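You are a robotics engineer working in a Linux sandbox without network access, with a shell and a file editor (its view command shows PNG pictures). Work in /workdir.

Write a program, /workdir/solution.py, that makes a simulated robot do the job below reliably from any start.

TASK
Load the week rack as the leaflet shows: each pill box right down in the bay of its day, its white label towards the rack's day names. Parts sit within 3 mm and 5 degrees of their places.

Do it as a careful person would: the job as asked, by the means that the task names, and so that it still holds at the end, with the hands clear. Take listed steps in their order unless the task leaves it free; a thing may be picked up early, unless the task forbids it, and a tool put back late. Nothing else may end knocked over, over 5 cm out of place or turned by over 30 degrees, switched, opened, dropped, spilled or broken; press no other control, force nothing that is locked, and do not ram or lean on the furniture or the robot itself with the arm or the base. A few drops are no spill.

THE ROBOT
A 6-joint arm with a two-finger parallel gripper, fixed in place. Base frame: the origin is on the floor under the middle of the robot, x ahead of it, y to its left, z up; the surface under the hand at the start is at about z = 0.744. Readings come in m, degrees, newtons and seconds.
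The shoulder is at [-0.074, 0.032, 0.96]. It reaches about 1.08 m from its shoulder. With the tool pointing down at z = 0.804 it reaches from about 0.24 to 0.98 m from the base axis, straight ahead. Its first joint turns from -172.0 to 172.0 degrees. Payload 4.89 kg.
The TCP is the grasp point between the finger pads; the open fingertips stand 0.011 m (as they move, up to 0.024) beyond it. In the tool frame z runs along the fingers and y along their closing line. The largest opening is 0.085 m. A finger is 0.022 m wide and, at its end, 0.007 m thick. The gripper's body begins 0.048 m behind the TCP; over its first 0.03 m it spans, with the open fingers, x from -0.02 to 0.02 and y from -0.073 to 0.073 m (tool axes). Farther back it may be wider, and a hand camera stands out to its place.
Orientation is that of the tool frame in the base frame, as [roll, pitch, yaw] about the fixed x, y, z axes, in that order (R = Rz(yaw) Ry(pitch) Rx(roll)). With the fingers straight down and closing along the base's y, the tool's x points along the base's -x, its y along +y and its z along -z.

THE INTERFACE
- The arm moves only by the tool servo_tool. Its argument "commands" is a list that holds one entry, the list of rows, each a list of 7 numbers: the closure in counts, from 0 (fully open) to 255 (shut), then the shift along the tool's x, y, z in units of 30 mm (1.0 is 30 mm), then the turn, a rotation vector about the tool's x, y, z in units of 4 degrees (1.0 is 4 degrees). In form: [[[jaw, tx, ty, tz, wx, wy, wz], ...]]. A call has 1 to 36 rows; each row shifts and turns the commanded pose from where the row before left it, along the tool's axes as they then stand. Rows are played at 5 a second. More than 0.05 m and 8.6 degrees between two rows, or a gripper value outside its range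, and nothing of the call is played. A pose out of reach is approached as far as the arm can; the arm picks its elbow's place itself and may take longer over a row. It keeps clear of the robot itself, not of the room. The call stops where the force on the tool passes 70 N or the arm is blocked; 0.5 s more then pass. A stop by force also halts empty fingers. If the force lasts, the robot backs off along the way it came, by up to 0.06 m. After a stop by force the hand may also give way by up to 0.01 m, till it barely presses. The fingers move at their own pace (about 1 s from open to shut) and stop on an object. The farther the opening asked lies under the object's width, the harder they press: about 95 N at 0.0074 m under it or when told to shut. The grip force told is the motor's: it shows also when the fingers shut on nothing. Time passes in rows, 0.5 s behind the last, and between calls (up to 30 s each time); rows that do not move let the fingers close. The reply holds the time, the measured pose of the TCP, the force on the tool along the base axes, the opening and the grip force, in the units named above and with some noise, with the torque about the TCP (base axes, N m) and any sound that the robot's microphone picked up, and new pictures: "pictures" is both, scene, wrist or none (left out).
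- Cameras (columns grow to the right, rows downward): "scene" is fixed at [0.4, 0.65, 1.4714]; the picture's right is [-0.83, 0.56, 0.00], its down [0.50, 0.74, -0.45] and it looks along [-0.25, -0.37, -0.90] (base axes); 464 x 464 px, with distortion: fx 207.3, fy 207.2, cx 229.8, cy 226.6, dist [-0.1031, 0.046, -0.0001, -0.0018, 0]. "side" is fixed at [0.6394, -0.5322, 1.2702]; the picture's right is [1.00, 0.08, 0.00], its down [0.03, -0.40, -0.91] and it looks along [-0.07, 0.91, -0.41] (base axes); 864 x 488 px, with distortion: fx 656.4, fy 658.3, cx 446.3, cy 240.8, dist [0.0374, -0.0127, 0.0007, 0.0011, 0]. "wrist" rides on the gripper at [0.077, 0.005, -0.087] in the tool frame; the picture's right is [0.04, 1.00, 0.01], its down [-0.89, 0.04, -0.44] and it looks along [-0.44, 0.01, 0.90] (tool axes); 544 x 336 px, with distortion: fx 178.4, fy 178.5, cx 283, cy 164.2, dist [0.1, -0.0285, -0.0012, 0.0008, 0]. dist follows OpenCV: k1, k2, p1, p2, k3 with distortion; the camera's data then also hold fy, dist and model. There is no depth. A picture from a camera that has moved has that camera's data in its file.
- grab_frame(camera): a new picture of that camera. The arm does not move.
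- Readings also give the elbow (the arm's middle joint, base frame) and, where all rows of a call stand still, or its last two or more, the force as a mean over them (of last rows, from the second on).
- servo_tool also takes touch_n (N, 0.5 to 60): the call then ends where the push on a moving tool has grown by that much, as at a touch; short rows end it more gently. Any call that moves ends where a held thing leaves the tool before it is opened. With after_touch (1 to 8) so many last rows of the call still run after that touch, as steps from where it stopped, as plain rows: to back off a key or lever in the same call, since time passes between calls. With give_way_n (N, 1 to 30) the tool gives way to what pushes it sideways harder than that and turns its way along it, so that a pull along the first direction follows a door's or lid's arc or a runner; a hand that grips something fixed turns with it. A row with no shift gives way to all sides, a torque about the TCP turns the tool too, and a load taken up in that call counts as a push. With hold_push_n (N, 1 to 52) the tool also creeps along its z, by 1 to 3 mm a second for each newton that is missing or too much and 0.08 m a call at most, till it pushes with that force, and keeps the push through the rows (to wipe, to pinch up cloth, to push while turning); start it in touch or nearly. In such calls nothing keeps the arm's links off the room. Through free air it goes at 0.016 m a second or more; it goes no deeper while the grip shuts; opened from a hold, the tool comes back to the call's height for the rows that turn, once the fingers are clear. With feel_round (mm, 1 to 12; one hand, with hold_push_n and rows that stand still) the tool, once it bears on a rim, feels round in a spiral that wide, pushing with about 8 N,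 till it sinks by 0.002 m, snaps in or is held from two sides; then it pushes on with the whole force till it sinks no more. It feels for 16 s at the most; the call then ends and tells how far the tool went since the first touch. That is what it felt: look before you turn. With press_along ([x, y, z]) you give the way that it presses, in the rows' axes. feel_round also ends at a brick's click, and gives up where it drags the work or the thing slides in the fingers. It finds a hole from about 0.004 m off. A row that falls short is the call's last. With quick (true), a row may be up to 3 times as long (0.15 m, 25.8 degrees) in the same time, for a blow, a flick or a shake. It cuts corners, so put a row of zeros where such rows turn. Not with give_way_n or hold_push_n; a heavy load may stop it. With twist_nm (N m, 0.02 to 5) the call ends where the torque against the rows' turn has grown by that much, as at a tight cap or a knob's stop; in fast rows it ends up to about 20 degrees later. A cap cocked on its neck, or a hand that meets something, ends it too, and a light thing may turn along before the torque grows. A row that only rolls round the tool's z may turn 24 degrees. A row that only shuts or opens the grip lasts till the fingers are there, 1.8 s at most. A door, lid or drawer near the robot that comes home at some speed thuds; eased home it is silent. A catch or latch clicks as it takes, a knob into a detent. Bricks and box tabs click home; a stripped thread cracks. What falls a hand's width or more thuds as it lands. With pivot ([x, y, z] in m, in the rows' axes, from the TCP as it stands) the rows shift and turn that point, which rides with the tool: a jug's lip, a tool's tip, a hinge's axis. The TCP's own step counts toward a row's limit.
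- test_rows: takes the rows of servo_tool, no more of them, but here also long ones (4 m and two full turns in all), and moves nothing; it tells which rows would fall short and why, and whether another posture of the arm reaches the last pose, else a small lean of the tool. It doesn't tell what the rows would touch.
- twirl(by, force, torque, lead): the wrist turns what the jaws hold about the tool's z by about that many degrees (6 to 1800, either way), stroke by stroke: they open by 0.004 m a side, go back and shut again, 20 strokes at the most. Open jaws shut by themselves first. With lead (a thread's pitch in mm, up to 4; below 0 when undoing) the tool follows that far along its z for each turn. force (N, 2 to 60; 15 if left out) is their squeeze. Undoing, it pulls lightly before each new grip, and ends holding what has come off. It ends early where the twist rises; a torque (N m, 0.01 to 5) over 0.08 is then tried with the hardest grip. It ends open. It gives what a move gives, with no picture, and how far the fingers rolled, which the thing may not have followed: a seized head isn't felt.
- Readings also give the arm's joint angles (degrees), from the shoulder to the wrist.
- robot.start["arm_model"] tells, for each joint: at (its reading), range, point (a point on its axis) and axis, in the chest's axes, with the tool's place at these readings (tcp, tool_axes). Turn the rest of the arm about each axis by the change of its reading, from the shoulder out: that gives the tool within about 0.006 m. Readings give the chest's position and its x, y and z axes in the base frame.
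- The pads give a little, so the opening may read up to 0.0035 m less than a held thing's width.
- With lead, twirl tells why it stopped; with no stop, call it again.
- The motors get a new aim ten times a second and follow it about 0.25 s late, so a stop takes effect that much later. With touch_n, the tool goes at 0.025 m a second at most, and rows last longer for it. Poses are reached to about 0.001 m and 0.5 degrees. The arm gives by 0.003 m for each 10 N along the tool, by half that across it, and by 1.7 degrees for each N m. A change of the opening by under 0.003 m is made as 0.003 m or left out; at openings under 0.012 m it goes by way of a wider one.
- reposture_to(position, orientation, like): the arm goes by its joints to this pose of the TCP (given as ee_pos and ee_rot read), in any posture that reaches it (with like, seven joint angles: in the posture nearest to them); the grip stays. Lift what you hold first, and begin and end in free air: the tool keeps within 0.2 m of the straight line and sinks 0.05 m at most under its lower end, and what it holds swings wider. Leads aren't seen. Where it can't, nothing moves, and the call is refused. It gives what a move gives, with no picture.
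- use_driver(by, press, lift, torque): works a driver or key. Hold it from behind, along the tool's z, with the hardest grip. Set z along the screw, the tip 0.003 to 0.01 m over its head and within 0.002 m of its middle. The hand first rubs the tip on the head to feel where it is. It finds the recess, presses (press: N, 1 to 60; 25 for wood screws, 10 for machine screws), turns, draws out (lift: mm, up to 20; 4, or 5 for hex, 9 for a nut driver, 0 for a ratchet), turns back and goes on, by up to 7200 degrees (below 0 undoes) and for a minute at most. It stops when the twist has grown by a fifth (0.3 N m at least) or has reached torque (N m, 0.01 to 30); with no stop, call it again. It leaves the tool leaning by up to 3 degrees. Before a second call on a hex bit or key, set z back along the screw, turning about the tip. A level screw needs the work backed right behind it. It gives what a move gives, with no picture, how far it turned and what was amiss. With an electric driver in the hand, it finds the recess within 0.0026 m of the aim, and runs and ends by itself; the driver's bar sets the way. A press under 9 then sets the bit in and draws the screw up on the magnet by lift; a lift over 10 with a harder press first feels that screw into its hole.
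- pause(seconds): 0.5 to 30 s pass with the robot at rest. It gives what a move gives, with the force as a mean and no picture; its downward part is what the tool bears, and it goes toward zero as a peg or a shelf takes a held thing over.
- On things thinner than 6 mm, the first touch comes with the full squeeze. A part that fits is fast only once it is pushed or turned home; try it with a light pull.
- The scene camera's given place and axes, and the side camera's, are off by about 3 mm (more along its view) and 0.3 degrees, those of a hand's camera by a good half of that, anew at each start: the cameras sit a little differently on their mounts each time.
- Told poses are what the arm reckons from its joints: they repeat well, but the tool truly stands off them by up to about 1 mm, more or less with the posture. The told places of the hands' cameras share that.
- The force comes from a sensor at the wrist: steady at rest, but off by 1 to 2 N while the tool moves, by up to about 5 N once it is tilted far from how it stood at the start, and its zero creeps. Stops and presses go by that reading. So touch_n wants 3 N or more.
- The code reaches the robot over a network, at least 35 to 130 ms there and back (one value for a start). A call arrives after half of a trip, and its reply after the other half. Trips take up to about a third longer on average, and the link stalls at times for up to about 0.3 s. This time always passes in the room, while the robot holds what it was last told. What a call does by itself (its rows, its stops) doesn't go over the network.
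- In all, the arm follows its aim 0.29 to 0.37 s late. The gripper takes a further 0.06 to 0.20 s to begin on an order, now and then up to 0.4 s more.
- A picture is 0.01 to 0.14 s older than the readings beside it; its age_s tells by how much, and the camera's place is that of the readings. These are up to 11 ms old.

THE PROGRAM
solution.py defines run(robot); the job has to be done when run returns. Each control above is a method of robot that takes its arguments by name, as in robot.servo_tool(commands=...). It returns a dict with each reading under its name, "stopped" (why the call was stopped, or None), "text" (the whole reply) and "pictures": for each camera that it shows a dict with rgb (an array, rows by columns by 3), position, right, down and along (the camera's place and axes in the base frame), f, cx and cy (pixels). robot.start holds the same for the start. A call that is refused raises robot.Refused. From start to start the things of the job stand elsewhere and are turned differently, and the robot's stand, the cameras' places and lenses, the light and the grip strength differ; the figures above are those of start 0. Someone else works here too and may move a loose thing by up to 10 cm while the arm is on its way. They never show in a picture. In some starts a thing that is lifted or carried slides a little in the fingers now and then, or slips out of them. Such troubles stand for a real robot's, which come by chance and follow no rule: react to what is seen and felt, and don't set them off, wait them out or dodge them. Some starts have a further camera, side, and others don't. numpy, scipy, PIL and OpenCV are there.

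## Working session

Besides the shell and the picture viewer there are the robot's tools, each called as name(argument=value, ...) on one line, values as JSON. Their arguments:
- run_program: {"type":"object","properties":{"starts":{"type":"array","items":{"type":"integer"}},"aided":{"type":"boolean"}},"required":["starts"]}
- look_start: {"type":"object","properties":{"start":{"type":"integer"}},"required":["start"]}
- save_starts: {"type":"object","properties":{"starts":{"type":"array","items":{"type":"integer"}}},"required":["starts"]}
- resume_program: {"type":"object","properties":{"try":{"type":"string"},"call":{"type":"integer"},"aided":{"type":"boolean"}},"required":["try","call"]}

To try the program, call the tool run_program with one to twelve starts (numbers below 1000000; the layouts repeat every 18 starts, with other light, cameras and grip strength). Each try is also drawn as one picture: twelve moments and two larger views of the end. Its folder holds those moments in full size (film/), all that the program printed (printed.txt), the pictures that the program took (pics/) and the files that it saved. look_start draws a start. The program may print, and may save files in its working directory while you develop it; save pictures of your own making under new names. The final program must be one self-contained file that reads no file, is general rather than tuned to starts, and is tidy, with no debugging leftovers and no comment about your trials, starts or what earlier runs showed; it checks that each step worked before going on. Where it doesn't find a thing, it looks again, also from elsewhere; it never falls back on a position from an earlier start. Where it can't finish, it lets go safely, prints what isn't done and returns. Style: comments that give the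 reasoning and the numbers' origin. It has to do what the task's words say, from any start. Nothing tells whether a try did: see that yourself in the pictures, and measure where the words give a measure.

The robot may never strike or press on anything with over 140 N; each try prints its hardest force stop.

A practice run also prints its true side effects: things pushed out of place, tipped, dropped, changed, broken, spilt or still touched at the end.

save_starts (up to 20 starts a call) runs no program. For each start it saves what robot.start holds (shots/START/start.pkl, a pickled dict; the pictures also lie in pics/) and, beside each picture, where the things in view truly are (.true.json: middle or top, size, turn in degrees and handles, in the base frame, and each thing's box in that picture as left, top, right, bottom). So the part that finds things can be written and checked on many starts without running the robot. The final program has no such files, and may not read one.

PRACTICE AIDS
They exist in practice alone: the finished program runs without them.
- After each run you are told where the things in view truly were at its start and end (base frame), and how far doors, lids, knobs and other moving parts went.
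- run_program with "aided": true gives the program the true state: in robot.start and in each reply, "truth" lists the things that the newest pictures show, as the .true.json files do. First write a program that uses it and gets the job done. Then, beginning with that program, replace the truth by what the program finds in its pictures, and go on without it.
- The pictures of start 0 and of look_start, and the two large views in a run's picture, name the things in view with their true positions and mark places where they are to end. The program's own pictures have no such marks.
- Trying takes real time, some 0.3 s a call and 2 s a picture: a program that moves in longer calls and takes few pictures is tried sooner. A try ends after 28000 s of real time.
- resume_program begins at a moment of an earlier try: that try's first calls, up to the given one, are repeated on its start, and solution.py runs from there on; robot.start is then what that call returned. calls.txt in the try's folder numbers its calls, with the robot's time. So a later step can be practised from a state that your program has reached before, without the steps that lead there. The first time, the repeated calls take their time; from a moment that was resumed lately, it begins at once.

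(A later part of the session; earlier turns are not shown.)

```bash
cd /workdir && cat src/10_head.py src/30_arm.py src/90_dev.py build.sh ed.py
```

```text
"""Loads the week rack: seven pill boxes, Monday to Sunday, each into the bay of its day.

The wrist camera finds the rack by its row of coloured names. The rack then serves as a target
that gives the camera's mounting error, the table's height, the parts' size and the day colours
under the present light. Boxes are found by fitting a labelled cuboid to the pictures.

The bays leave no room for a finger between two boxes, so a box goes in held by its two narrow
ends. One that cannot be taken that way (too far out, hemmed in, fallen over) is first stood up
on a bare part of the table. Lengths are in metres and angles in radians.
"""
import contextlib
import functools
import itertools
from collections import namedtuple

import cv2
import numpy as np
from scipy.spatial.transform import Rotation

# The leaflet's steps take the days in this order. A box has the colour of its name on the rack.
DAYS = ("Monday", "Tuesday", "Wednesday", "Thursday", "Friday", "Saturday", "Sunday")
RAINBOW = np.array([[.65, .23, .20], [.80, .47, .19], [.81, .71, .24], [.33, .56, .25],
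                    [.24, .38, .62], [.43, .30, .56], [.76, .47, .59]], np.float32)
ORANGE = DAYS.index("Tuesday")
WOOD, TABLE, WHITE, DARK = 7, 8, 9, 10      # colour classes that follow those of the seven days

# The parts' design, measured in close pictures; one common scale factor is fitted at each run.
# Box axes: x across its thickness, y away from the labelled end, z up.
# Rack axes: x from Monday to Sunday, y away from the names. A seated box has the rack's axes.
BOX_HALF = np.array([.013, .025, .030])
BOX_ROUNDING = .002
LABEL_HALF_WIDTH = .0108
TOP_LABEL = (-.0224, -.0030)                # its span along y, on the top face
END_LABEL = (.004, .025)                    # its span along z, on the labelled end
RACK_HALF = np.array([.115, .0474, .016])
BAY_PITCH, BAY_Y, BAY_HALF, BAY_DEPTH = .031, .0132, (.0137, .0256), .0235
NAME_Y, NAME_HALF = -.0319, (.0139, .0129)
TRAY_FLOOR, TRAY_RIM = .005, .014           # heights over the table
ROUGH_TABLE_Z = .744                        # as told, to about 1 cm; only seeds the search

UP = np.array([0., 0., 1.])


class Trouble(Exception):
    """A step did not work out; the message says what was seen or felt."""


# ---------------------------------------------------------------------------------- geometry

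def unit(v):
    return v / np.maximum(np.linalg.norm(v, axis=-1, keepdims=True), 1e-12)


def turn(rotation_vector):
    return Rotation.from_rotvec(rotation_vector).as_matrix()


def turn_between(a, b):
    """The rotation vector that takes axes a to axes b, in the axes a."""
    return Rotation.from_matrix(a.T @ b).as_rotvec()


def heading(angle):
    return np.array([np.cos(angle), np.sin(angle), 0.])


def grid(*ranges):
    return np.array(list(itertools.product(*ranges)), float)


class Pose:
    """A place and three axes (columns); with half sizes it is also a solid cuboid."""

    def __init__(self, at, axes, half=None):
        self.at, self.axes, self.half = np.array(at, float), np.array(axes, float), half

    def __matmul__(self, inner):
        return Pose(self.outer(inner.at), self.axes @ inner.axes, inner.half)

    def inverse(self):
        return Pose(-self.at @ self.axes, self.axes.T)

    def outer(self, points):
        return np.asarray(points) @ self.axes.T + self.at

    def inner(self, points):
        return (points - self.at) @ self.axes

    def moved(self, shift, spin=(0., 0., 0.)):
        return Pose(self.at + shift, turn(spin) @ self.axes, self.half)

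    def near(self, other, distance, degrees):
        return (np.linalg.norm(self.at - other.at) < distance
                and np.linalg.norm(turn_between(self.axes, other.axes)) < np.radians(degrees))

    def extent(self, direction):
        """How far the cuboid reaches from its middle along a direction."""
        return np.abs(direction @ self.axes) @ self.half

    def distance(self, points):
        """Distance of points from the cuboid, below zero inside it."""
        beyond = np.abs(self.inner(points)) - self.half
        return np.linalg.norm(np.maximum(beyond, 0), axis=-1) + np.minimum(beyond.max(-1), 0)

    def hides(self, eye, points):
        """Whether the cuboid stands between an eye and each of the points."""
        start = self.inner(eye)
        way = self.inner(points) - start + 1e-12
        a, b = (-self.half - start) / way, (self.half - start) / way
        enters, leaves = np.minimum(a, b).max(-1), np.maximum(a, b).min(-1)
        return (enters < leaves) & (leaves > 0) & (enters < .985)


def block(low, high):
    low, high = np.array(low), np.array(high)
    return Pose((low + high) / 2, np.eye(3), np.abs(high - low) / 2)


def robust_fit(misfit, spread, start, tolerance):
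    """Gauss-Newton on misfits in pixels. Those well over the tolerance count little, and each
    parameter is drawn gently to zero, by its spread."""
    x = np.array(start, float)
    for _ in range(3):
        error = misfit(x)
        slope = np.column_stack([(misfit(x + step) - error) * 1e3
                                 for step in np.diag(spread) * 1e-3])
        weighted = slope.T / (tolerance ** 2 + error ** 2)
        x -= spread * np.linalg.solve(weighted @ slope + np.eye(len(x)),
                                      weighted @ error + x / spread)
    return x


# ---------------------------------------------------------------------------------- the hand

WIDE_OPEN = .085


def fingertip(opening):
    """How far the fingertips stand beyond the TCP: they swing on an arc, from the told 0.024 m
    when shut to 0.011 m when open."""
    return .024 - .057 * (1 - np.sqrt(1 - ((opening / 2 - .005) / .057) ** 2))


def hand_solids(opening):
    """The gripper as cuboids in the tool's axes: its told sizes, the rest judged from pictures."""
    inner, tip = opening / 2, fingertip(opening)
    solids = [block((-.02, -.073, -.078), (.02, .073, -.048)),         # body
              block((-.06, -.05, -.19), (.05, .05, -.078)),            # motor and flange
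              block((.05, -.025, -.13), (.115, .025, -.07))]           # camera
    for side in (-1, 1):
        solids += [block((-.011, side * inner, tip - .02), (.011, side * (inner + .008), tip)),
                   block((-.011, side * inner, tip - .038), (.011, side * (inner + .014), tip - .02)),
                   block((-.018, side * inner * .8, -.05), (.018, side * (inner + .03), tip - .038))]
    return solids


@functools.lru_cache(maxsize=None)
def hand_points(opening_mm):
    """Points over the gripper's surface, 4 mm apart on the fingers and wider on large parts."""
    points = []
    for solid in hand_solids(opening_mm / 1000):
        counts = np.clip(np.ceil(solid.half / .002) + 1, 2, 7).astype(int)
        cube = grid(*[np.linspace(-1, 1, count) for count in counts])
        points.append(solid.outer(cube[np.abs(cube).max(1) == 1] * solid.half))
    return np.vstack(points)


def corners(box):
    return box.outer(grid(*[(-1, 1)] * 3) * box.half)


def lean_of(tool):
    return np.arccos(np.clip(-tool.axes[2, 2], -1, 1))


class Arm:
    """Moves the tool along checked paths and takes the wrist camera's pictures."""

    ROW_SHIFT, ROW_TURN = .030, np.radians(4)       # the units of a servo_tool row
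    MOST_TURN = np.radians(8)                       # a row may turn 8.6 degrees
    MOST_STRETCH = .992                             # keeps the elbow 14 degrees from straight
    LINK_RADIUS = .085                              # round a wrist housing, with a margin
    # The stand has a mast behind the arm. By test_rows, the elbow stays clear of it while a raised
    # hand is this far out, and the shoulder within this angle of straight ahead.
    CLEAR_RADIUS, CLEAR_BEARING = .6, np.radians(110)

    def __init__(self, robot):
        self.robot, self.reading = robot, robot.start
        model = robot.start["arm_model"]
        joints, axes = np.array(model["point"]), np.array(model["axis"])
        self.base = joints[0] + robot.start["chest position"]
        self.length = sum(np.linalg.norm(np.cross(joints[b] - joints[a], axes[1]))
                          for a, b in ((1, 3), (3, 4)))
        self.side_offset = (joints[5] - joints[0]) @ axes[1]
        self.wrist_offset = abs((joints[6] - joints[5]) @ axes[5])
        self.tool_length = (model["tcp"] - joints[5]) @ axes[6]
        self.most_roll = np.radians(model["range"][6][1] - 2)
        self.aim, self.opening = self.tool, WIDE_OPEN
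        self.held = None                            # the held box's pose in the tool's axes
        self.held_width = 0.

    @property
    def tool(self):
        angles = self.reading["ee_rot"]
        return Pose(self.reading["ee_pos"], Rotation.from_euler("xyz", angles, True).as_matrix())

    @property
    def load(self):
        return -self.reading["ft_force"][2]

    def outward(self, point):
        return unit((point - self.base) * [1, 1, 0])

    def bearing(self, point):
        x, y, _ = point - self.base
        return np.arctan2(y, x)

    def radius(self, points):
        return np.linalg.norm((points - self.base)[..., :2], axis=-1)

    def wrist(self, place, pointing):
        """For a TCP place and tool direction: the tool's x when the last joint reads zero, the
        middles of the three wrist housings, and the share of its length the arm stretches to."""
        last = place - self.tool_length * pointing
        side = heading(self.bearing(last) + np.arccos(min(self.side_offset / self.radius(last), 1)))
        back = unit(np.cross(side, pointing))
        middle = last + self.wrist_offset * back
        first = middle - self.side_offset * side
        stretch = np.linalg.norm(first - self.base) / self.length
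        return back, np.array([last, middle, first]), stretch

    def posed(self, place, pointing, roll):
        """A tool pose by the last joint's angle; at zero the camera is on the robot's side."""
        x = turn(pointing * roll) @ self.wrist(place, pointing)[0]
        return Pose(place, np.column_stack([x, np.cross(pointing, x), pointing]))

    def roll(self, tool):
        x, y, _ = self.wrist(tool.at, tool.axes[:, 2])[0] @ tool.axes
        return np.arctan2(-y, x)

    def overreach(self, tool):
        return (self.wrist(tool.at, tool.axes[:, 2])[2] - self.MOST_STRETCH) * self.length

    def links(self, tool):
        """Points along the wrist and the forearm; the elbow lies above the line they follow."""
        housings = self.wrist(tool.at, tool.axes[:, 2])[1]
        return np.vstack([housings, np.linspace(housings[-1], self.base, 12)[1:6]])

    def bulk(self, tool):
        """Points over the hand and over what it holds."""
        points = hand_points(round(self.reading["finger_gap"] * 1000))
        return tool.outer(points if self.held is None else np.vstack([points, corners(self.held)]))

    def play(self, poses, step=.04, rest=1, **options):
        """Goes through the poses in straight lines; tells whether the last one was reached."""
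        jaw = float(np.clip(255 * (1 - self.opening / WIDE_OPEN), 0, 255))
        rows, start = [], self.aim
        for end in poses:
            shift, spin = end.at - start.at, turn_between(start.axes, end.axes)
            count = int(max(np.linalg.norm(shift) / step, np.linalg.norm(spin) / self.MOST_TURN)) + 1
            for done in range(count):
                axes = start.axes @ turn(spin * done / count)
                rows.append([jaw, *shift @ axes / count / self.ROW_SHIFT,
                             *spin / count / self.ROW_TURN])
            start = end
        rows = np.array(rows + [[jaw] + [0.] * 6] * rest)
        for part in np.array_split(rows, -(-len(rows) // 36)):         # 36 rows to a call
            try:
                self.reading = self.robot.servo_tool(commands=[part.tolist()], **options)
            except self.robot.Refused as refusal:
                raise Trouble(f"a move was refused: {refusal}") from refusal
            if self.reading["stopped"]:
                break
        tool, stopped = self.tool, self.reading["stopped"]
        # Rows count from the robot's own commanded pose. That is reckoned along, and drawn half
        # way to the readings: the joints' play makes a full correction overshoot.
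        self.aim = tool if stopped or not tool.near(start, .004, 2) else Pose(
            (start.at + tool.at) / 2, start.axes @ turn(turn_between(start.axes, tool.axes) / 2))
        if self.held is not None and not self.grips():
            self.held = None
            raise Trouble("it slipped out of the fingers")
        return not stopped

    def grips(self):
        """Fingers that have lost their box close to the opening asked and stop pressing."""
        return self.reading["finger_force"] > 3 and self.reading["finger_gap"] > self.held_width - .003

    def go(self, poses, **options):
        if not self.play(poses, **options):
            raise Trouble(f"the arm {self.reading['stopped']}")

    def set_opening(self, opening):
        self.opening = opening
        self.play([], rest=3)

    def travel(self, target, floor, fence):
        """Goes up, across and down to the target, with all of the hand above the floor height
        and on the robot's side of the fence's solids. The last joint stays in its range."""
        def cleared(tool):
            tool = tool.moved(UP * max(floor - self.bulk(tool)[:, 2].min(), 0))
            for _ in range(30):
                gaps = [solid.distance(self.bulk(tool)).min() for solid in fence]
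                if self.overreach(tool) < .002 and min(gaps, default=1) > .003:
                    break
                tool = tool.moved(-.005 * self.outward(tool.at))
            return tool

        start, end = cleared(self.aim), cleared(target)
        rolls = np.clip([self.roll(start), self.roll(end)], -self.most_roll, self.most_roll)
        tipping = np.linalg.norm(end.axes[:, 2] - start.axes[:, 2])
        count = int(max(np.linalg.norm(end.at - start.at) / .038,
                        (np.ptp(rolls) + tipping) / self.MOST_TURN * 1.2)) + 1
        least = min(self.radius(start.at), self.radius(end.at), self.CLEAR_RADIUS)
        across = []
        for t in np.arange(1, count) / count:
            place = start.at + t * (end.at - start.at)
            place += self.outward(place) * max(least - self.radius(place), 0)
            pointing = unit(start.axes[:, 2] * (1 - t) + end.axes[:, 2] * t)
            across.append(cleared(self.posed(place, pointing, rolls @ [1 - t, t])))
        self.go([start, *across, end, target])
        if not self.tool.near(target, .03, 10):
            raise Trouble("the arm fell short of where it was sent")

    def picture(self):
        gripper = hand_solids(self.reading["finger_gap"])
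        in_front = [self.tool @ solid for solid in gripper if solid.at[2] > -.07]
        return View(self.robot.grab_frame(camera="wrist")["pictures"]["wrist"], in_front)




# ---- development harness (not part of the final program)
import pickle as _pk, time as _tm, traceback as _tb, builtins as _bi
_run = run
_LOG = []
def _say(*a):
    with open('dev.txt', 'a') as f: _bi.print(f'[{len(_LOG)}]', *a, file=f)
def print(*a):
    _say('PRINT', *a); _bi.print(*a)
def _fmt(x):
    if isinstance(x, Found): return f'Found({_fmt(x.pose)} ov{x.overlap:.2f} ed{x.edges:.2f} lb{x.label:.2f})'
    if isinstance(x, Pose): return f"<{' '.join(f'{v*1000:.1f}' for v in x.at)}|{' '.join(f'{v:.1f}' for v in Rotation.from_matrix(x.axes).as_euler('xyz', True))}>"
    if isinstance(x, (tuple, list)): return '(' + ', '.join(map(_fmt, x)) + ')'
    if isinstance(x, np.ndarray): return np.array2string(x, precision=4, suppress_small=True)
    if isinstance(x, (float, np.floating)): return f'{x:.4f}'
    return str(x) if isinstance(x, (int, str, bool, np.bool_, type(None))) else type(x).__name__
def _trace(owner, name, extra=None):
    f = getattr(owner, name) if owner else globals()[name]
    def g(*a, **k):
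        r = f(*a, **k)
        _say(name, *[x for x in a if isinstance(x, int)], '->', _fmt(r), _fmt(extra(*a)) if extra else ''); return r
    if owner: setattr(owner, name, g)
    else: globals()[name] = g
_FITS = []
_fit_box = fit_box
def fit_box(*a):
    r = _fit_box(*a); _FITS.append(r); return r
def _best(*a):
    r = (len(_FITS), max(_FITS, key=Found.merit) if _FITS else None); _FITS.clear(); return r
_trace(Scene, 'refit', _best); _trace(Scene, 'spot', _best); _trace(Scene, 'inspect', lambda s, d, p: (_best()[0], s.boxes.get(d)))
_trace(Scene, 'measure_held', lambda s, *a: (_best(), s.arm.held))
_trace(Planner, 'choose_grip'); _trace(Planner, 'choose_target'); _trace(Table, 'find_leaflet')
for _n in ('enter_bay', 'push_home'): _trace(Job, _n, lambda s, d: seat_of(s.scene.rack, d).inverse() @ s.arm.tool @ s.arm.held)
_trace(Planner, 'pressing'); _trace(Scene, 'seated', lambda s, d: seat_of(s.rack, d).inverse() @ s.boxes[d])
_RF = []
_fit_rack = fit_rack
def fit_rack(*a, **k):
    r = _fit_rack(*a, **k); _RF.append(r); return r
def _bestrack(*a):
    r = (len(_RF), max(_RF[-1:] if len(_RF[-1][2] if _RF[-1][2] is not None else []) else _RF, key=lambda r: r[1])); _RF.clear(); return r
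_trace(Scene, 'check_rack', _bestrack); _trace(Scene, 'calibrate', _bestrack)
_locate = locate_box
def locate_box(s, m, h, standing):
    r = _locate(s, m, h, standing)
    if not standing: _say('locate6', len(s), _fmt(r))
    return r
class _Rec:
    def __init__(s, r): s.r = r; s.start = r.start; s.Refused = r.Refused
    def __getattr__(s, n):
        def f(**k):
            r = getattr(s.r, n)(**k); _LOG.append((n, k, r))
            if n != 'grab_frame' and (r['stopped'] or 'sound' in r['text'] or 'feel_round' in k):
                _say('STOP', {a: b for a, b in k.items() if a != 'commands'}, (r['stopped'] or '').replace('the force on the tool changed by as much as was asked', 'touch').split(';')[0][:110], r['ee_pos'], r['ft_force'], r['finger_gap'], r['finger_force'], [l for l in r['text'].split('\n') if 'sound' in l])
            return r
        return f
def run(robot):
    import warnings; warnings.filterwarnings('ignore', 'Gimbal')
    t = _tm.process_time()
    try: _run(_Rec(robot))
    except Exception:
        _say(_tb.format_exc()); raise
    finally:
        _say('cpu', round(_tm.process_time() - t))
        if not getattr(robot, 'replay', False) is True: _pk.dump((robot.start, _LOG), open('log.pkl', 'wb'))
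#!/bin/bash
# ./build.sh [dev]
cd /workdir; cat src/[0-8]*.py > solution.py; cp solution.py sol.py
if [ "$1" = dev ]; then cat src/9*.py >> solution.py; fi
python3 -c "import solution"
V='src/20_vision.py'; J='src/40_job.py'; A='src/30_arm.py'; H='src/10_head.py'; D='src/90_dev.py'
def sub(f,a,b,n=1):
    s=open(f).read(); assert s.count(a)>=1,(f,a); open(f,'w').write(s.replace(a,b,n))
def between(f,a,b,new):
    s=open(f).read(); i=s.index(a); j=s.index(b,i+1); open(f,'w').write(s[:i]+new+s[j:])
```

```bash
cd /workdir && sed -n 290,404p src/40_job.py
```

```text
            if slid.shaped() and slid.merit() > found.merit() - .15:
                found = slid
        if not found.shaped():
            raise Trouble("it does not show in the fingers as expected")
        self.arm.held = tool.inverse() @ found.pose


# ---------------------------------------------------------------------------------- planning

Grip = namedtuple("Grip", "tool width opening")
LIFT = .085                                 # lifts a box's foot clear of the other boxes
LET_GO = .009                               # the fingers open by this much to let go


class Planner:
    """Chooses how to take a box and where to put it, so that the hand is clear at both ends."""

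    def __init__(self, scene):
        self.scene, self.arm = scene, scene.arm

    def clearance(self, tool, opening, day, slack=0.):
        """The hand's least distance from all but the day's box; below zero too where the arm
        cannot take that pose and lift from it. Slack (0 to 1) gives up the reserve for that."""
        arm, scene = self.arm, self.scene
        if (max(arm.overreach(tool), arm.overreach(tool.moved(UP * LIFT))) > .002 * slack
                or abs(arm.roll(tool)) > arm.most_roll - .06 * (1 - slack)):
            return -1.
        links = arm.links(tool)
        if (links[:, 2].min() < scene.table.z + TRAY_RIM + arm.LINK_RADIUS
                or any(solid.distance(links).min() < arm.LINK_RADIUS
                       for solid in scene.solids(day) + scene.table.leaflet)):
            return -1.
        points = tool.outer(hand_points(round(opening * 1000)))
        gaps = [(points[:, 2] - scene.table.ground(points)).min() + .001]
        gaps += [solid.distance(points).min() for solid in scene.around(day, tool.at, .25)]
        gaps += [solid.distance(points).min() - .008 for solid in scene.table.leaflet]
        return min(gaps)

    def strain(self, tool):
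        """Upright tools, with the camera towards the robot, are preferred."""
        return lean_of(tool) ** 2 + .01 * self.arm.roll(tool) ** 2

    def open_spot(self, day, near, space):
        """The nearest bare spot of the table in easy reach, that far from the rack and boxes."""
        table = self.scene.table
        points, lack = table.points[table.bare], np.maximum(.07 - table.room()[table.bare], 0)
        for solid in self.scene.solids(day) + table.leaflet:
            lack = np.maximum(lack, space - solid.distance(points))
        cost = (np.linalg.norm((points - near)[:, :2], axis=1) + 20 * lack
                + 5 * np.maximum(np.abs(self.arm.radius(points) - .62) - .12, 0))
        return points[cost.argmin()]

    def resting_poses(self, day, near):
        """Poses for a box in the open, in three ranks: upright, on a side or an end, and upside
        down. From each of them one move can take the box up by a rank."""
        def resting(space, *quarter_turns):
            spot = self.open_spot(day, near, space)
            boxes = [Pose(spot, axes @ turn(np.array(way) * np.pi / 2), self.scene.box_half)
                     for way in quarter_turns for axes in STANDING]
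            return [box.moved(UP * box.extent(UP)) for box in boxes]

        def inward(box, axis):
            return box.axes[:, axis] @ self.arm.wrist(box.at, -UP)[0]

        # The last joint lacks a full turn, and must get round an upright box from either side.
        # To tip a box up, the hand leans over its top: that takes space, and reach if outward.
        return ([box for box in resting(.12, (0, 0, 0)) if abs(inward(box, 0)) < .93],
                [box for box in resting(.16, (0, 1, 0), (0, -1, 0), (1, 0, 0), (-1, 0, 0))
                 if inward(box, 2) > 0],
                resting(.16, (0, 2, 0)))

    def placing(self, day, held, width, targets, slack=0.):
        """The easiest of the target poses for a box held like this, as (cost, target)."""
        tools = [(target @ held.inverse(), target) for target in targets]
        options = [(self.strain(tool), tool, target) for tool, target in tools if lean_of(tool) < 1.2]
        for cost, tool, target in sorted(options, key=lambda option: option[0]):
            if all(self.clearance(tool, opening, day, slack) > .0035 - .003 * slack
                   for opening in (width, width + LET_GO)):
                return cost, target
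        return None

    def pinches(self, box):
        """Tool poses that pinch a box by any pair of its faces, as (cost, tool, width)."""
        for axis, side in itertools.product(range(3), (-1, 1)):
            closing, width = box.axes[:, axis] * side, 2 * box.half[axis]
            if abs(closing[2]) > .65:
                continue
            up = unit(UP - closing * closing[2])
            level = np.cross(closing, up)
            spare = box.extent(level) - .012
            pad = grid(np.arange(-.01, .011, .002), [0], fingertip(width) - np.arange(.001, .03, .002))
            for lean, depth, shift in itertools.product(
                    np.radians(np.arange(-60, 61, 6)), (.016, .011, .006, .002, -.001, -.004),
                    (0, -spare, spare) if spare > .005 else (0,)):
                # The spot of the pads that lies 0.01 m behind the tips goes so deep under the top.
                pointing = turn(closing * lean) @ -up
                spot = box.at + up * (box.extent(up) - depth) + level * shift
                tool = Pose(spot - pointing * (fingertip(width) - .01),
                            np.column_stack([np.cross(closing, pointing), closing, pointing]))
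                bearing = np.mean(box.distance(tool.outer(pad)) < 0)
                if bearing > .17:           # a square centimetre of each pad
                    yield self.strain(tool) + .7 / bearing + 15 * abs(shift), tool, width

    def clear_grip(self, day, tool, width):
        """The pinch as (further cost, grip), or None if the hand cannot get there."""
        if self.clearance(tool, width, day) < .003:
            return None
        # The opening is shared out between room for the box and room for its neighbours.
        room, opening = max((min(self.clearance(tool, width + 2 * gap, day), gap * .7),
                             width + 2 * gap) for gap in (.009, .006, .0035))
        return (100 * max(.004 - room, 0), Grip(tool, width, opening)) if room > .0015 else None

    def fits_bay(self, held, slack=0.):
        """Only a grip on the two narrow ends leaves the fingers clear of the next bays. It has to
        be nearly upright, too, or the box's foot is hidden from the camera behind its top."""
```

```bash
cd /workdir && sed -n 1,330p src/20_vision.py
```

```text
# ---------------------------------------------------------------------------------- pictures

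CELL, MAP_CELLS = .005, 560                 # maps from above cover 1.4 m to each side of the base


def cell_of(points):
    return np.rint(np.asarray(points)[..., :2] / CELL).astype(int) + MAP_CELLS // 2


def map_points(z):
    x, y = np.meshgrid(*[(np.arange(MAP_CELLS) - MAP_CELLS // 2) * CELL] * 2)
    return np.dstack([x, y, np.full_like(x, z)])


def sample(image, pixels, smooth=cv2.INTER_LINEAR):
    """An image's values at pixel places of any shape; zero outside of it."""
    flat = pixels.reshape(-1, 2).astype(np.float32)
    folded = np.resize(flat, (len(flat) // 1024 + 1, 1024, 2))     # remap limits each side
    values = cv2.remap(image, folded, None, smooth)
    return values.reshape(-1, *image.shape[2:])[:len(flat)].reshape(
        pixels.shape[:-1] + image.shape[2:])


def tint(rgb, white=1.):
    """Hue (angle) and saturation (size) as one complex number: shade changes it little. The colour
    cast is taken out, with all channels cut off alike so that overexposed white stays white."""
    rgb = np.minimum(rgb / white, 1 / np.max(white))
    hsv = cv2.cvtColor(np.float32(rgb).reshape(-1, 1, 3), cv2.COLOR_RGB2HSV)[:, 0]
    return (hsv[:, 1] * np.exp(1j * np.radians(hsv[:, 0]))).reshape(np.shape(rgb)[:-1])


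def white_of(rgb):
    """The colour cast, taken from the palest things in view (leaflet, trays, labels)."""
    pixels = rgb[rgb.max(-1) < .98]
    palest = pixels[pixels.min(-1) >= np.percentile(pixels.min(-1), 97)].mean(0)
    return palest / palest.mean()


class Palette:
    """Sorts pixels into the seven day colours, wood, table, white and dark."""

    def __init__(self, white, colours):
        self.white, self.colours = white, colours

    def classify(self, rgb):
        seen = tint(cv2.GaussianBlur(rgb, (0, 0), .6), self.white)
        misfits = []
        for known in tint(self.colours[:TABLE], self.white):
            # Gloss and shade change the saturation far more than the hue.
            off = (seen - known) * np.conj(known) / abs(known)
            misfits.append((off.real / (.22 * abs(known))) ** 2 + (off.imag / .055) ** 2)
        misfits.append(np.abs(seen - tint(self.colours[TABLE], self.white)) ** 2 / .06 ** 2)
        misfits.append(np.abs(seen) ** 2 / .06 ** 2)
        misfits = np.array(misfits)
        # The wood inside the bays is as vivid as the orange, but yellower and under half as bright.
        orange = self.colours[ORANGE]
        yellower = np.degrees(np.angle(seen / tint(orange, self.white)))
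        misfits[ORANGE] += np.maximum(50 * (.55 - rgb.max(-1) / orange.max()) + 1.6 * yellower, 0)
        shares = np.exp((misfits.min(0) - misfits) / 2)
        lit = np.clip((rgb.max(-1) + np.ptp(rgb, axis=-1) - .16) / .06, 0, 1)
        return np.float32([*(shares / shares.sum(0) * lit), 1 - lit])


class View:
    """A picture with its camera; hand holds the solids of the gripper, which hide things."""

    def __init__(self, picture, hand=()):
        self.rgb = np.float32(picture["rgb"]) / 255
        axes = np.column_stack([picture["right"], picture["down"], picture["along"]])
        self.camera = self.told = Pose(picture["position"], Rotation.from_matrix(axes).as_matrix())
        self.focal = np.array([picture["f"], picture.get("fy", picture["f"])])
        self.middle = np.array([picture["cx"], picture["cy"]]) - .5   # told from a pixel's corner
        self.lens = np.array(picture.get("dist", np.zeros(5)), float)
        self.hand, self.classes = list(hand), None

    def remount(self, error):
        """Corrects the told camera by a shift and a turn in its own axes."""
        self.camera = self.told @ Pose(error[:3], turn(error[3:]))

    def distort(self, x, y):
        k1, k2, p1, p2, k3 = self.lens
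        r2 = x * x + y * y
        gain = 1 + r2 * (k1 + r2 * (k2 + r2 * k3))
        return np.stack([x * gain + 2 * p1 * x * y + p2 * (r2 + 2 * x * x),
                         y * gain + 2 * p2 * x * y + p1 * (r2 + 2 * y * y)], -1)

    def project(self, points):
        local = self.camera.inner(points)
        depth = np.maximum(local[..., 2], 1e-3)
        x, y = local[..., 0] / depth, local[..., 1] / depth
        # Beyond the picture's corners the lens polynomial folds back into the picture.
        far = np.hypot(x, y) > 1.05 * np.linalg.norm(self.middle / self.focal)
        return np.where(far[..., None], -99., self.distort(x, y) * self.focal + self.middle)

    def ray(self, pixel):
        flat = wanted = (pixel - self.middle) / self.focal
        for _ in range(12):
            flat = flat + .8 * (wanted - self.distort(*flat))
        return unit(self.camera.axes @ [*flat, 1.])

    def point_at(self, pixel, z):
        ray = self.ray(pixel)
        return self.camera.at + ray * (z - self.camera.at[2]) / min(ray[2], -1e-3)

    def density(self, point):
        """Pixels for each unit of solid angle towards a point; it grows near a wide view's rim."""
        sight = point - self.camera.at
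        across = np.linalg.svd(sight[None])[2][1:] * np.linalg.norm(sight) * 1e-4
        density = abs(np.linalg.det(self.project(point + across) - self.project(point))) * 1e8
        return np.clip(density, self.focal.prod(), 30 * self.focal.prod())

    def span(self, length, point):
        """About how many pixels a length covers at a point."""
        return length * np.sqrt(self.density(point)) / np.linalg.norm(point - self.camera.at)

    def frames(self, pixels, margin=2):
        height, width = self.rgb.shape[:2]
        return ((pixels > margin) & (pixels < np.array([width, height]) - 1 - margin)).all(-1)

    def shows(self, points, solids=()):
        shown = self.frames(self.project(points))
        for solid in [*self.hand, *solids]:
            shown &= ~solid.hides(self.camera.at, points)
        return shown

    def from_above(self, image, z):
        return sample(image, self.project(map_points(z)))


class Edges:
    """Where a model's edges show in a view, each sought across its own direction.

    strength(pixels, change) rates the places along each search line; change is the colour step
    there, going outward. The best place is then centred on its step, to a part of a pixel."""

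    STEP = .25

    def __init__(self, view, points, along, outward, reach, strength):
        start = view.project(points)
        self.reach = reach = max(1.5, round(view.span(reach, points.mean(0)) * 2) / 2)
        tangent = view.project(points + along * 1e-4) - start
        normal = unit(tangent[:, ::-1] * [1, -1])
        normal *= np.sign(((view.project(points + outward * 1e-4) - start) * normal).sum(1))[:, None]
        offsets = np.arange(-reach - 1.5, reach + 1.51, self.STEP)
        pixels = start[:, None] + offsets[:, None] * normal[:, None]
        change = (sample(view.rgb, pixels + normal[:, None] * .5, cv2.INTER_CUBIC)
                  - sample(view.rgb, pixels - normal[:, None] * .5, cv2.INTER_CUBIC))
        rating = strength(pixels, normal[:, None], change)
        rating = rating * (np.abs(offsets) <= reach) * np.exp(-.5 * (offsets / reach) ** 2)
        best, each = rating.argmax(1), np.arange(len(points))
        step = np.einsum("nsc,nc->ns", change, unit(change[each, best]))
        place = offsets[best]
        for _ in range(3):
            window = step * (np.abs(offsets - place[:, None]) <= 1.25)
            peak = np.maximum(window - .6 * window.max(1, keepdims=True), 0)
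            place = peak @ offsets / (peak.sum(1) + 1e-9)
        self.view, self.normal = view, normal
        self.pixels = start + place[:, None] * normal
        self.found = (rating[each, best] > .012) & view.frames(self.pixels)   # over the grain

    def misfit(self, points):
        """Pixels between each edge and its model point; edges not found are far outliers."""
        across = ((self.view.project(points) - self.pixels) * self.normal).sum(1)
        return np.where(self.found, across, 99.)


def best_matches(pattern, yaws, count):
    """Slides and turns a pattern of (x, y, map) over maps from above; gives the separate places
    where the mean of the maps' values is highest, as (value, pose)."""
    best = np.full((MAP_CELLS, MAP_CELLS), -np.inf)
    best_yaw = np.zeros_like(best)
    for yaw in yaws:
        total, axes = 0, turn(UP * yaw)
        for x, y, values in pattern:
            column, row = np.rint(axes[:2, :2] @ [x, y] / CELL).astype(int)
            total = total + np.roll(values, (-row, -column), (0, 1))
        best_yaw[total > best] = yaw
        best = np.maximum(best, total)
    places, matches = map_points(0.), []
    for _ in range(count):
        cell = np.unravel_index(best.argmax(), best.shape)
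        matches.append((best[cell] / len(pattern), Pose(places[cell], turn(UP * best_yaw[cell]))))
        best[np.linalg.norm(places - places[cell], axis=-1) < .02] = -np.inf
    return matches


# ---------------------------------------------------------------------------------- the rack

def scale_of(rack):
    return rack.half[0] / RACK_HALF[0]


def on_rack(rack, flat):
    """Base-frame points of (x, y) places on the rack's top, given at the design's size."""
    flat = np.asarray(flat, float)
    height = np.full(flat.shape[:-1] + (1,), RACK_HALF[2])
    return rack.outer(np.concatenate([flat, height], -1) * scale_of(rack))


def seat_of(rack, day):
    """The pose of a day's box when it is right down in its bay."""
    scale = scale_of(rack)
    mouth = on_rack(rack, [(day - 3) * BAY_PITCH, BAY_Y])
    return Pose(mouth + UP * (BOX_HALF[2] - BAY_DEPTH) * scale, rack.axes, BOX_HALF * scale)


def name_patch(rack, day, part=.8, count=7):
    spread = np.linspace(-part, part, count)
    return on_rack(rack, grid(spread, spread) * NAME_HALF + [(day - 3) * BAY_PITCH, NAME_Y])


def rack_outline():
    """Points round every bay and name: place, outward direction, and day (-1 for a bay)."""
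    rows = []
    for day in range(7):
        for y, half, kind in ((BAY_Y, BAY_HALF, -1), (NAME_Y, NAME_HALF, day)):
            for out in np.array([[1, 0], [-1, 0], [0, 1], [0, -1]]):
                for part in (-.65, -.22, .22, .65):
                    place = (out + out[::-1] * part) * half + [(day - 3) * BAY_PITCH, y]
                    rows.append([*place, *out, 0, kind])
    rows = np.array(rows)
    return rows[:, :2], rows[:, 2:5], rows[:, 5].astype(int)


def rack_guesses(view, top_z, scale=.97, least=.45):
    """Rough poses of the rack, from rows of patches in the rainbow's order; the best first.
    A row that is wholly in sight rates over 0.8, and chance rows in a room up to about 0.55."""
    seen = tint(view.rgb, white_of(view.rgb))
    pixels, pattern = view.project(map_points(top_z)), []
    for day, known in enumerate(tint(RAINBOW)):
        alike = (np.exp(-(np.angle(seen * np.conj(known)) / .45) ** 2)
                 * np.clip(np.abs(seen) / abs(known) * 2.5 - .5, 0, 1))
        pattern.append(((day - 3) * BAY_PITCH * scale, NAME_Y * scale,
                        cv2.blur(sample(np.float32(alike), pixels), (3, 3))))
    half = RACK_HALF * scale
    return [Pose(pose.at + UP * (top_z - half[2]), pose.axes, half)
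            for value, pose in best_matches(pattern, np.radians(np.arange(0, 360, 3)), 5)
            if value > least]


def fit_rack(views, rack, reaches, solids=(), mount=None):
    """Fits the rack to the edges of its bays and names, sought ever nearer (reaches).

    With mount, the camera's mounting error and the rack's size are fitted too. Gives the rack,
    the share of its visible edges that agree, and the mounting error."""
    places, outward, days = rack_outline()
    # The spreads of the mount are the told ones: about 2 mm and 0.2 degrees.
    spread = np.array([.01, .01, .01, .1] + ([] if mount is None else
                                            [.04, .002, .002, .003, .004, .004, .004]))
    x = np.zeros(4) if mount is None else np.r_[np.zeros(5), mount]
    # Going outward a bay turns from dark to light, and a name from its colour to wood.
    wood = np.array([.7, .58, .4])
    chroma = wood - RAINBOW[days] - (wood - RAINBOW[days]).mean(1, keepdims=True)
    expected = unit(np.where(days[:, None] < 0, wood, chroma))

    def posed(x):
        moved = rack.moved(x[:3], UP * x[3])
        if mount is not None:
            moved.half = rack.half * (1 + x[4])
            for view in views:
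                view.remount(x[5:])
        return moved

    def misfit(x):
        points = on_rack(posed(x), places)
        return np.concatenate([edges.misfit(points)[shown] for edges, shown in found])

    for reach in reaches:
        now = posed(x)
        points, out = on_rack(now, places), outward @ now.axes.T
        found = [(Edges(view, points, np.cross(UP, out), out, reach,
                        lambda _, __, change: np.einsum("nsc,nc->ns", change, expected)),
                  view.shows(points, solids)) for view in views]
        if sum(shown.sum() for _, shown in found) < 12:
            return rack, 0., mount
        x = robust_fit(misfit, spread, x, found[-1][0].reach / 5)
    return posed(x), np.mean(np.abs(misfit(x)) < .7), x[5:]


def names_agree(view, rack, solids):
    """Whether the rack's names that are in sight show their days' colours."""
    patches = np.array([name_patch(rack, day) for day in range(7)])
    shown = view.shows(patches, solids)
    seen = np.array([sample(view.classes[day], view.project(patches[day])) for day in range(7)])
    return shown.sum() > 30 and seen[shown].mean() > .4     # lettering takes up to a third


def read_palette(overview, views, rack):
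    """The colours under this light: the days' and the wood's from the rack, the table's from
    round it."""
    def gather(points, solids=()):
        return np.concatenate([sample(view.rgb, view.project(points))[view.shows(points, solids)]
                               for view in views])

    colours = []
    for day in range(7):
        patch = gather(name_patch(rack, day))
        vivid = np.ptp(patch, axis=1)       # the lettering is the less vivid half
        colours.append(np.median(patch[vivid >= np.median(vivid)], 0))
    along = np.linspace(-.1, .1, 21)
    back_wall = (RACK_HALF[1] + BAY_Y + BAY_HALF[1]) / 2
    colours.append(np.median(gather(on_rack(rack, grid(along, [back_wall]))), 0))
    round_it = rack.outer(grid(along * 1.5, [-.13, -.1, .1, .13], [-rack.half[2]]))
    colours.append(np.median(gather(round_it, [rack]), 0))
    return Palette(white_of(overview.rgb), np.float32(colours))


# ---------------------------------------------------------------------------------- the boxes

def on_label(points, margin=0.):
    """Whether points of a box's skin (design size) lie on one of its two white labels."""
    _, y, z = np.moveaxis(points, -1, 0)
    top = (z > BOX_HALF[2] - 1e-6) & (y < TOP_LABEL[1] + margin)
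    end = (y < 1e-6 - BOX_HALF[1]) & (z > END_LABEL[0] - margin) & (z < END_LABEL[1] + margin)
    return top | end


def box_skin():
    """Tiles of about 6 mm over a box: middles, normals, areas and whether they are label."""
    counts, rows = np.array([4, 7, 8]), []
    for axis, side in itertools.product(range(3), (-1, 1)):
        ranges = [[side] if a == axis else (np.arange(n) * 2 + 1) / n - 1
                  for a, n in enumerate(counts)]
        area = np.prod(np.delete(2 * BOX_HALF / counts, axis))
        rows += [[*point, *np.eye(3)[axis] * side, area] for point in grid(*ranges) * BOX_HALF]
    rows = np.array(rows)
    return rows[:, :3], rows[:, 3:6], rows[:, 6], on_label(rows[:, :3])


def box_ridges():
```

```bash
cd /workdir && sed -n 330,625p src/20_vision.py
```

```text
def box_ridges():
    """Points along a box's twelve edges, with the normals of the two faces that meet there."""
    rows, axes = [], np.eye(3)
    for (a, b), sa, sb in itertools.product(((0, 1), (0, 2), (1, 2)), (-1, 1), (-1, 1)):
        c = 3 - a - b
        for along in np.linspace(-1, 1, round(BOX_HALF[c] / .002)) * (BOX_HALF[c] - .004):
            rows.append([(axes[a] * sa + axes[b] * sb) * BOX_HALF + axes[c] * along,
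                         axes[a] * sa, axes[b] * sb])
    return np.array(rows).swapaxes(0, 1)


def label_rim():
    """Points round the top label, with their outward directions."""
    middle = np.array([0, np.mean(TOP_LABEL), BOX_HALF[2]])
    half = np.array([LABEL_HALF_WIDTH, np.ptp(TOP_LABEL) / 2, 0])
    return np.array([[middle + (out + np.cross(UP, out) * part) * half, out]
                     for out in map(heading, np.arange(4) * np.pi / 2)
                     for part in np.linspace(-.7, .7, 5)]).swapaxes(0, 1)


SKIN, RIDGES, LABEL_RIM = box_skin(), box_ridges(), label_rim()


def colour_of(view, day, rack):
    """How much each pixel has a day's colour, and where that day's name on the rack shows."""
    name = np.zeros(view.rgb.shape[:2], np.uint8)
    corners = view.project(name_patch(rack, day, 1.2, 2))
    if (corners > -99).all():
        cv2.fillConvexPoly(name, cv2.convexHull(np.int32(np.rint(corners))), 1)
    return view.classes[day] * (1 - name), name


def patches_of(view, day, rack):
    """The patches of a day's colour, largest first: each as its middle (pixels) and its mask."""
    mask = np.uint8(colour_of(view, day, rack)[0] > .5)
    mask = cv2.morphologyEx(mask, cv2.MORPH_OPEN, np.ones((3, 3)))     # drops others' blurred rims
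    count, numbers, stats, middles = cv2.connectedComponentsWithStats(mask)
    left, patches = sorted(range(1, count), key=lambda n: -stats[n, cv2.CC_STAT_AREA])[:40], []
    places = {n: view.point_at(middles[n], rack.at[2] + rack.half[2]) for n in left}
    while left:
        # The labels can cut a box's colour in pieces, so pieces within its size go together.
        ray = view.ray(middles[left[0]])
        pieces = [n for n in left
                  if np.linalg.norm(np.cross(places[n] - places[left[0]], ray)) < .075]
        left = [n for n in left if n not in pieces]
        mask = cv2.dilate(np.uint8(np.isin(numbers, pieces)), np.ones((3, 3)))
        patches.append((np.argwhere(mask).mean(0)[::-1], mask))
    return patches


class Sighting:
    """One patch of a day's colour in one view, against which poses of the box are rated."""

    def __init__(self, view, day, rack, mask, solids):
        self.view, self.day, self.solids = view, day, solids
        colour, name = colour_of(view, day, rack)
        self.area = 0.
        if mask is not None:
            self.area, self.middle = (colour * mask).sum(), np.argwhere(mask).mean(0)[::-1]
            self.ray = view.ray(self.middle)
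        # Another box or the hand may be in front, so they speak less against a pose.
        others = view.classes[:WOOD].sum(0) - view.classes[day] + view.classes[DARK]
        self.maps = np.float32(np.dstack([colour, view.classes[WHITE],
                                          np.maximum(.6 * others, name)]))

    def agreement(self, places, axes, scale):
        """Overlap over union of what is seen and what each of many poses would show."""
        tiles, normals, areas, label = SKIN
        view = self.view
        points = places[:, None] + (tiles * scale) @ axes.swapaxes(1, 2)
        to_eye = view.camera.at - points
        facing = np.maximum((unit(to_eye) * (normals @ axes.swapaxes(1, 2))).sum(-1), 0)
        weight = (areas * scale ** 2 * facing / (to_eye ** 2).sum(-1)
                  * view.density(places.mean(0)))
        for solid in self.solids:
            weight *= ~solid.hides(view.camera.at, points)
        colour, white, excused = np.moveaxis(sample(self.maps, view.project(points)), -1, 0)
        match = np.where(label, white, colour)
        # A face seen at a grazing angle mirrors its surroundings instead of showing its colour.
        against = (1 - match) * (1 - excused) * np.clip(facing / .45, 0, 1)
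        overlap = (weight * match).sum(1)
        left_over = np.maximum(self.area - (weight * colour)[:, ~label].sum(1), 0)
        return overlap / (overlap + (weight * against).sum(1) + left_over + 1)

    def edges(self, box, reach):
        """Points of the box's outline and round its top label (box axes), and where they show."""
        view, scale = self.view, box.half[0] / BOX_HALF[0]
        points, first, second = RIDGES
        eye = box.inner(view.camera.at) / scale
        to_eye = eye - points
        along = np.cross(first, second)
        out = unit(np.cross(along, to_eye))
        out *= np.sign((out * (first + second)).sum(1))[:, None]
        # Beside a label that shows, the rim of colour is too thin to give an outline.
        first_shows, second_shows = (first * to_eye).sum(1) > 0, (second * to_eye).sum(1) > 0
        inward = points - np.where(first_shows[:, None], second, first) * .003
        outline = (first_shows != second_shows) & ~on_label(inward, .002)
        for solid in view.hand:             # the soft pads swallow a little of the outline
            outline &= solid.distance(box.outer(points * scale)) > .004
        points = points + BOX_ROUNDING * (out - first - second)
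        points, along, out = points[outline], along[outline], out[outline]
        if unit(eye - UP * BOX_HALF)[2] > .3:
            points, out = np.vstack([points, LABEL_RIM[0]]), np.vstack([out, LABEL_RIM[1]])
            along = np.vstack([along, np.cross(UP, LABEL_RIM[1])])
        points = points * scale
        round_label = np.arange(len(points))[:, None] >= outline.sum()

        def strength(pixels, normal, change):
            inside, outside = (sample(view.classes[self.day], pixels + side * 2 * normal)
                               for side in (-1, 1))
            leaves_colour = np.linalg.norm(change, axis=-1) * np.maximum(inside - outside, 0)
            leaves_white = (change @ unit(RAINBOW[self.day] - RAINBOW[self.day].mean())
                            * sample(view.classes[WHITE], pixels - 2 * normal))
            return np.where(round_label, leaves_white, leaves_colour)

        edges = Edges(view, box.outer(points), along @ box.axes.T, out @ box.axes.T, reach, strength)
        edges.shown = view.shows(box.outer(points + out * .0015), self.solids)
        edges.round_label = round_label[:, 0]
        return points, edges


def agreement(sightings, places, axes, scale):
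    return np.mean([each.agreement(places, axes, scale) for each in sightings], 0)


class Found(namedtuple("Found", "pose overlap edges label")):
    """A box's pose, its overlap with the pictures, and the shares of its edges and of its top
    label's rim that show where they should. Right poses rate about 0.9 on each, wrong ones
    under 0.5 on the edges."""

    def merit(self):
        return self.overlap + self.edges

    def shaped(self):
        return self.overlap > .5 and self.edges > .55 and self.merit() > 1.25

    def sure(self):
        return self.shaped() and self.label > .3

    def exact(self):
        return self.sure() and self.merit() > 1.6


def climb(sightings, box, freedoms):
    """Improves a pose's agreement by ever smaller trial steps. Each row of freedoms is a first
    step's size: a shift and a turn."""
    random = np.random.default_rng(0)
    for size in (1, .7, .5, .3, .2):
        steps = random.normal(size=(20 * len(freedoms), len(freedoms))) @ freedoms * size
        steps[0] = 0
        values = agreement(sightings, box.at + steps[:, :3], turn(steps[:, 3:]) @ box.axes,
                           box.half[0] / BOX_HALF[0])
        box = box.moved(*np.split(steps[values.argmax()], 2))
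    return box


def fit_box(sightings, box, freedoms):
    """Fits a nearly right pose to the box's edges."""
    def posed(x):
        return box.moved(*np.split(x @ freedoms, 2))

    def misfit(x):
        now = posed(x)
        return np.concatenate([edges.misfit(now.outer(points))[edges.shown]
                               for points, edges in found])

    x = np.zeros(len(freedoms))
    for reach in (.005, .0025, .0015):
        found = [each.edges(posed(x), reach) for each in sightings]
        if sum(edges.shown.sum() for _, edges in found) < 8:
            return Found(box, 0., 0., 0.)
        x = robust_fit(misfit, np.ones(len(x)), x, found[0][1].reach / 4)
    pose = posed(x)
    overlap = agreement(sightings, pose.at[None], pose.axes[None], pose.half[0] / BOX_HALF[0])[0]
    agree = np.abs(misfit(x)) < .8
    rim = np.concatenate([edges.round_label[edges.shown] for _, edges in found])
    return Found(pose, overlap, agree.mean(), agree[rim].sum() / max(rim.sum(), 10))


def best_fit(sightings, starts, freedoms):
    return max((fit_box(sightings, start, freedoms) for start in starts), key=Found.merit)


def freedoms(shifts=(), turns=()):
    return np.array([[*v, 0, 0, 0] for v in shifts] + [[0, 0, 0, *v] for v in turns], float)


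STANDING = turn(np.outer(np.radians(np.arange(0, 360, 15)), UP))
ANY_WAY_UP = Rotation.random(2500, random_state=0).as_matrix()         # about 15 degrees apart


def locate_box(sightings, middle, half, standing):
    """The pose that best explains the sightings of a box whose middle is roughly known."""
    if standing:
        shifts, attitudes, tries = grid(*[np.linspace(-.014, .014, 5)] * 2, [0]), STANDING, 4
        ways = freedoms(np.diag([.004, .004, .002]), [UP * .15])
    else:
        shifts, attitudes, tries = np.zeros((1, 3)), ANY_WAY_UP, 10
        ways = freedoms(np.eye(3) * .004, np.eye(3) * .15)
    places = np.repeat(middle + shifts, len(attitudes), 0)
    axes = np.tile(attitudes, (len(shifts), 1, 1))
    values = agreement(sightings, places, axes, half[0] / BOX_HALF[0])
    starts = []
    for _ in range(tries):
        best = values.argmax()
        values[np.einsum("nij,ij->n", axes, axes[best]) > 2.3] = -1    # within 50 degrees of it
        box = climb(sightings, Pose(places[best], axes[best], half), ways)
        starts += [box.moved(0, UP * yaw) for yaw in (0, -.15, .15)]
    return best_fit(sightings, starts, ways)


def crossing(eyes, rays, rough):
    """The point nearest to all rays, drawn slightly to a rough place."""
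    across = [np.eye(3) - np.outer(ray, ray) for ray in rays]
    return np.linalg.solve(sum(across) + .01 * np.eye(3),
                           sum(a @ eye for a, eye in zip(across, eyes)) + .01 * rough)


def settled(box):
    """A box seen within 4 degrees of resting on a face is taken to rest on it."""
    axis = box.axes[:, np.abs(box.axes[2]).argmax()]
    spin = np.cross(axis * np.sign(axis[2]), UP)
    return box.moved(0, spin) if np.linalg.norm(spin) < np.radians(4) else box


def upright(box):
    return box.axes[2, 2] > np.cos(np.radians(4))


# ---------------------------------------------------------------------------------- the table

class Table:
    """The table as a map: its extent, where it is bare, and the leaflet that stands on it."""

    def __init__(self, views, rack):
        """The last of the views faces the rack, and counts where they overlap."""
        self.z = rack.at[2] - rack.half[2]
        self.points, cloth = map_points(self.z), False
        for view in views:
            cloth = np.where(view.shows(self.points),
                             view.from_above(view.classes[TABLE], self.z) > .5, cloth)
        cloth = cv2.morphologyEx(np.uint8(cloth), cv2.MORPH_OPEN, np.ones((5, 5)))
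        _, numbers = cv2.connectedComponents(cloth)
        round_rack = numbers[(rack.distance(self.points) < .15) & (numbers > 0)]
        if not len(round_rack):
            raise Trouble("no table shows round the rack")
        self.bare = numbers == np.bincount(round_rack).argmax()
        self.outline = cv2.convexHull(np.float32(self.points[self.bare][:, :2]))
        self.extent = cv2.fillConvexPoly(0 * cloth, np.int32(cell_of(self.outline)), 1) > 0
        self.leaflet = self.find_leaflet(views[-1], rack)

    def find_leaflet(self, view, rack):
        """The leaflet as a solid, if one shows. Its foot is the one straight border between
        table and white that is much longer than a tray."""
        light = view.rgb.min(-1)
        light = light > np.median(light[view.classes[TABLE] > .5])
        sheet = view.from_above(view.classes[WHITE] * light, self.z) * self.extent
        pattern = [(x, y, sheet if y > 0 else np.float32(self.bare))
                   for x in np.linspace(-.2, .2, 9) for y in (-.02, -.007, .007, .04)]
        away = rack.at - view.camera.at
        yaws = np.arctan2(away[1], away[0]) - np.pi / 2 + np.radians(np.arange(-60, 61, 2))
        value, foot = best_matches(pattern, yaws, 1)[0]
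        if value < .7:
            return []
        # The sheet is about A3, on its side, and leans back by more than these 20 degrees.
        leaning = Pose(UP * self.z, turn([-np.radians(20), 0, 0]))
        return [foot @ leaning @ block((-.24, 0, 0), (.24, .15, .32))]

    def update(self, view, solids):
        """Maps the part under a view anew, as far as no known solid hides it."""
        solids = [Pose(solid.at, solid.axes, solid.half + .003) for solid in solids]
        near = self.extent & (np.linalg.norm(self.points - view.camera.at, axis=-1)
                              < 2 * (view.camera.at[2] - self.z))
        points = self.points[near]
        self.bare[near] = np.where(view.shows(points, solids),
                                   sample(view.classes[TABLE], view.project(points)) > .5,
                                   self.bare[near])

    def inside(self, point):
        """How far a point lies within the table's edge."""
        return cv2.pointPolygonTest(self.outline, (float(point[0]), float(point[1])), True)

    def ground(self, points):
        """The height to stay above: where the table is not bare there may be a tray's rim."""
        column, row = np.clip(cell_of(points), 0, MAP_CELLS - 1).T
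        return self.z + np.where(self.bare[row, column], 0, TRAY_RIM)

    def room(self):
        """For each cell, the distance to the nearest one that is not bare."""
        return cv2.distanceTransform(cv2.medianBlur(np.uint8(self.bare), 3), cv2.DIST_L2, 5) * CELL
```

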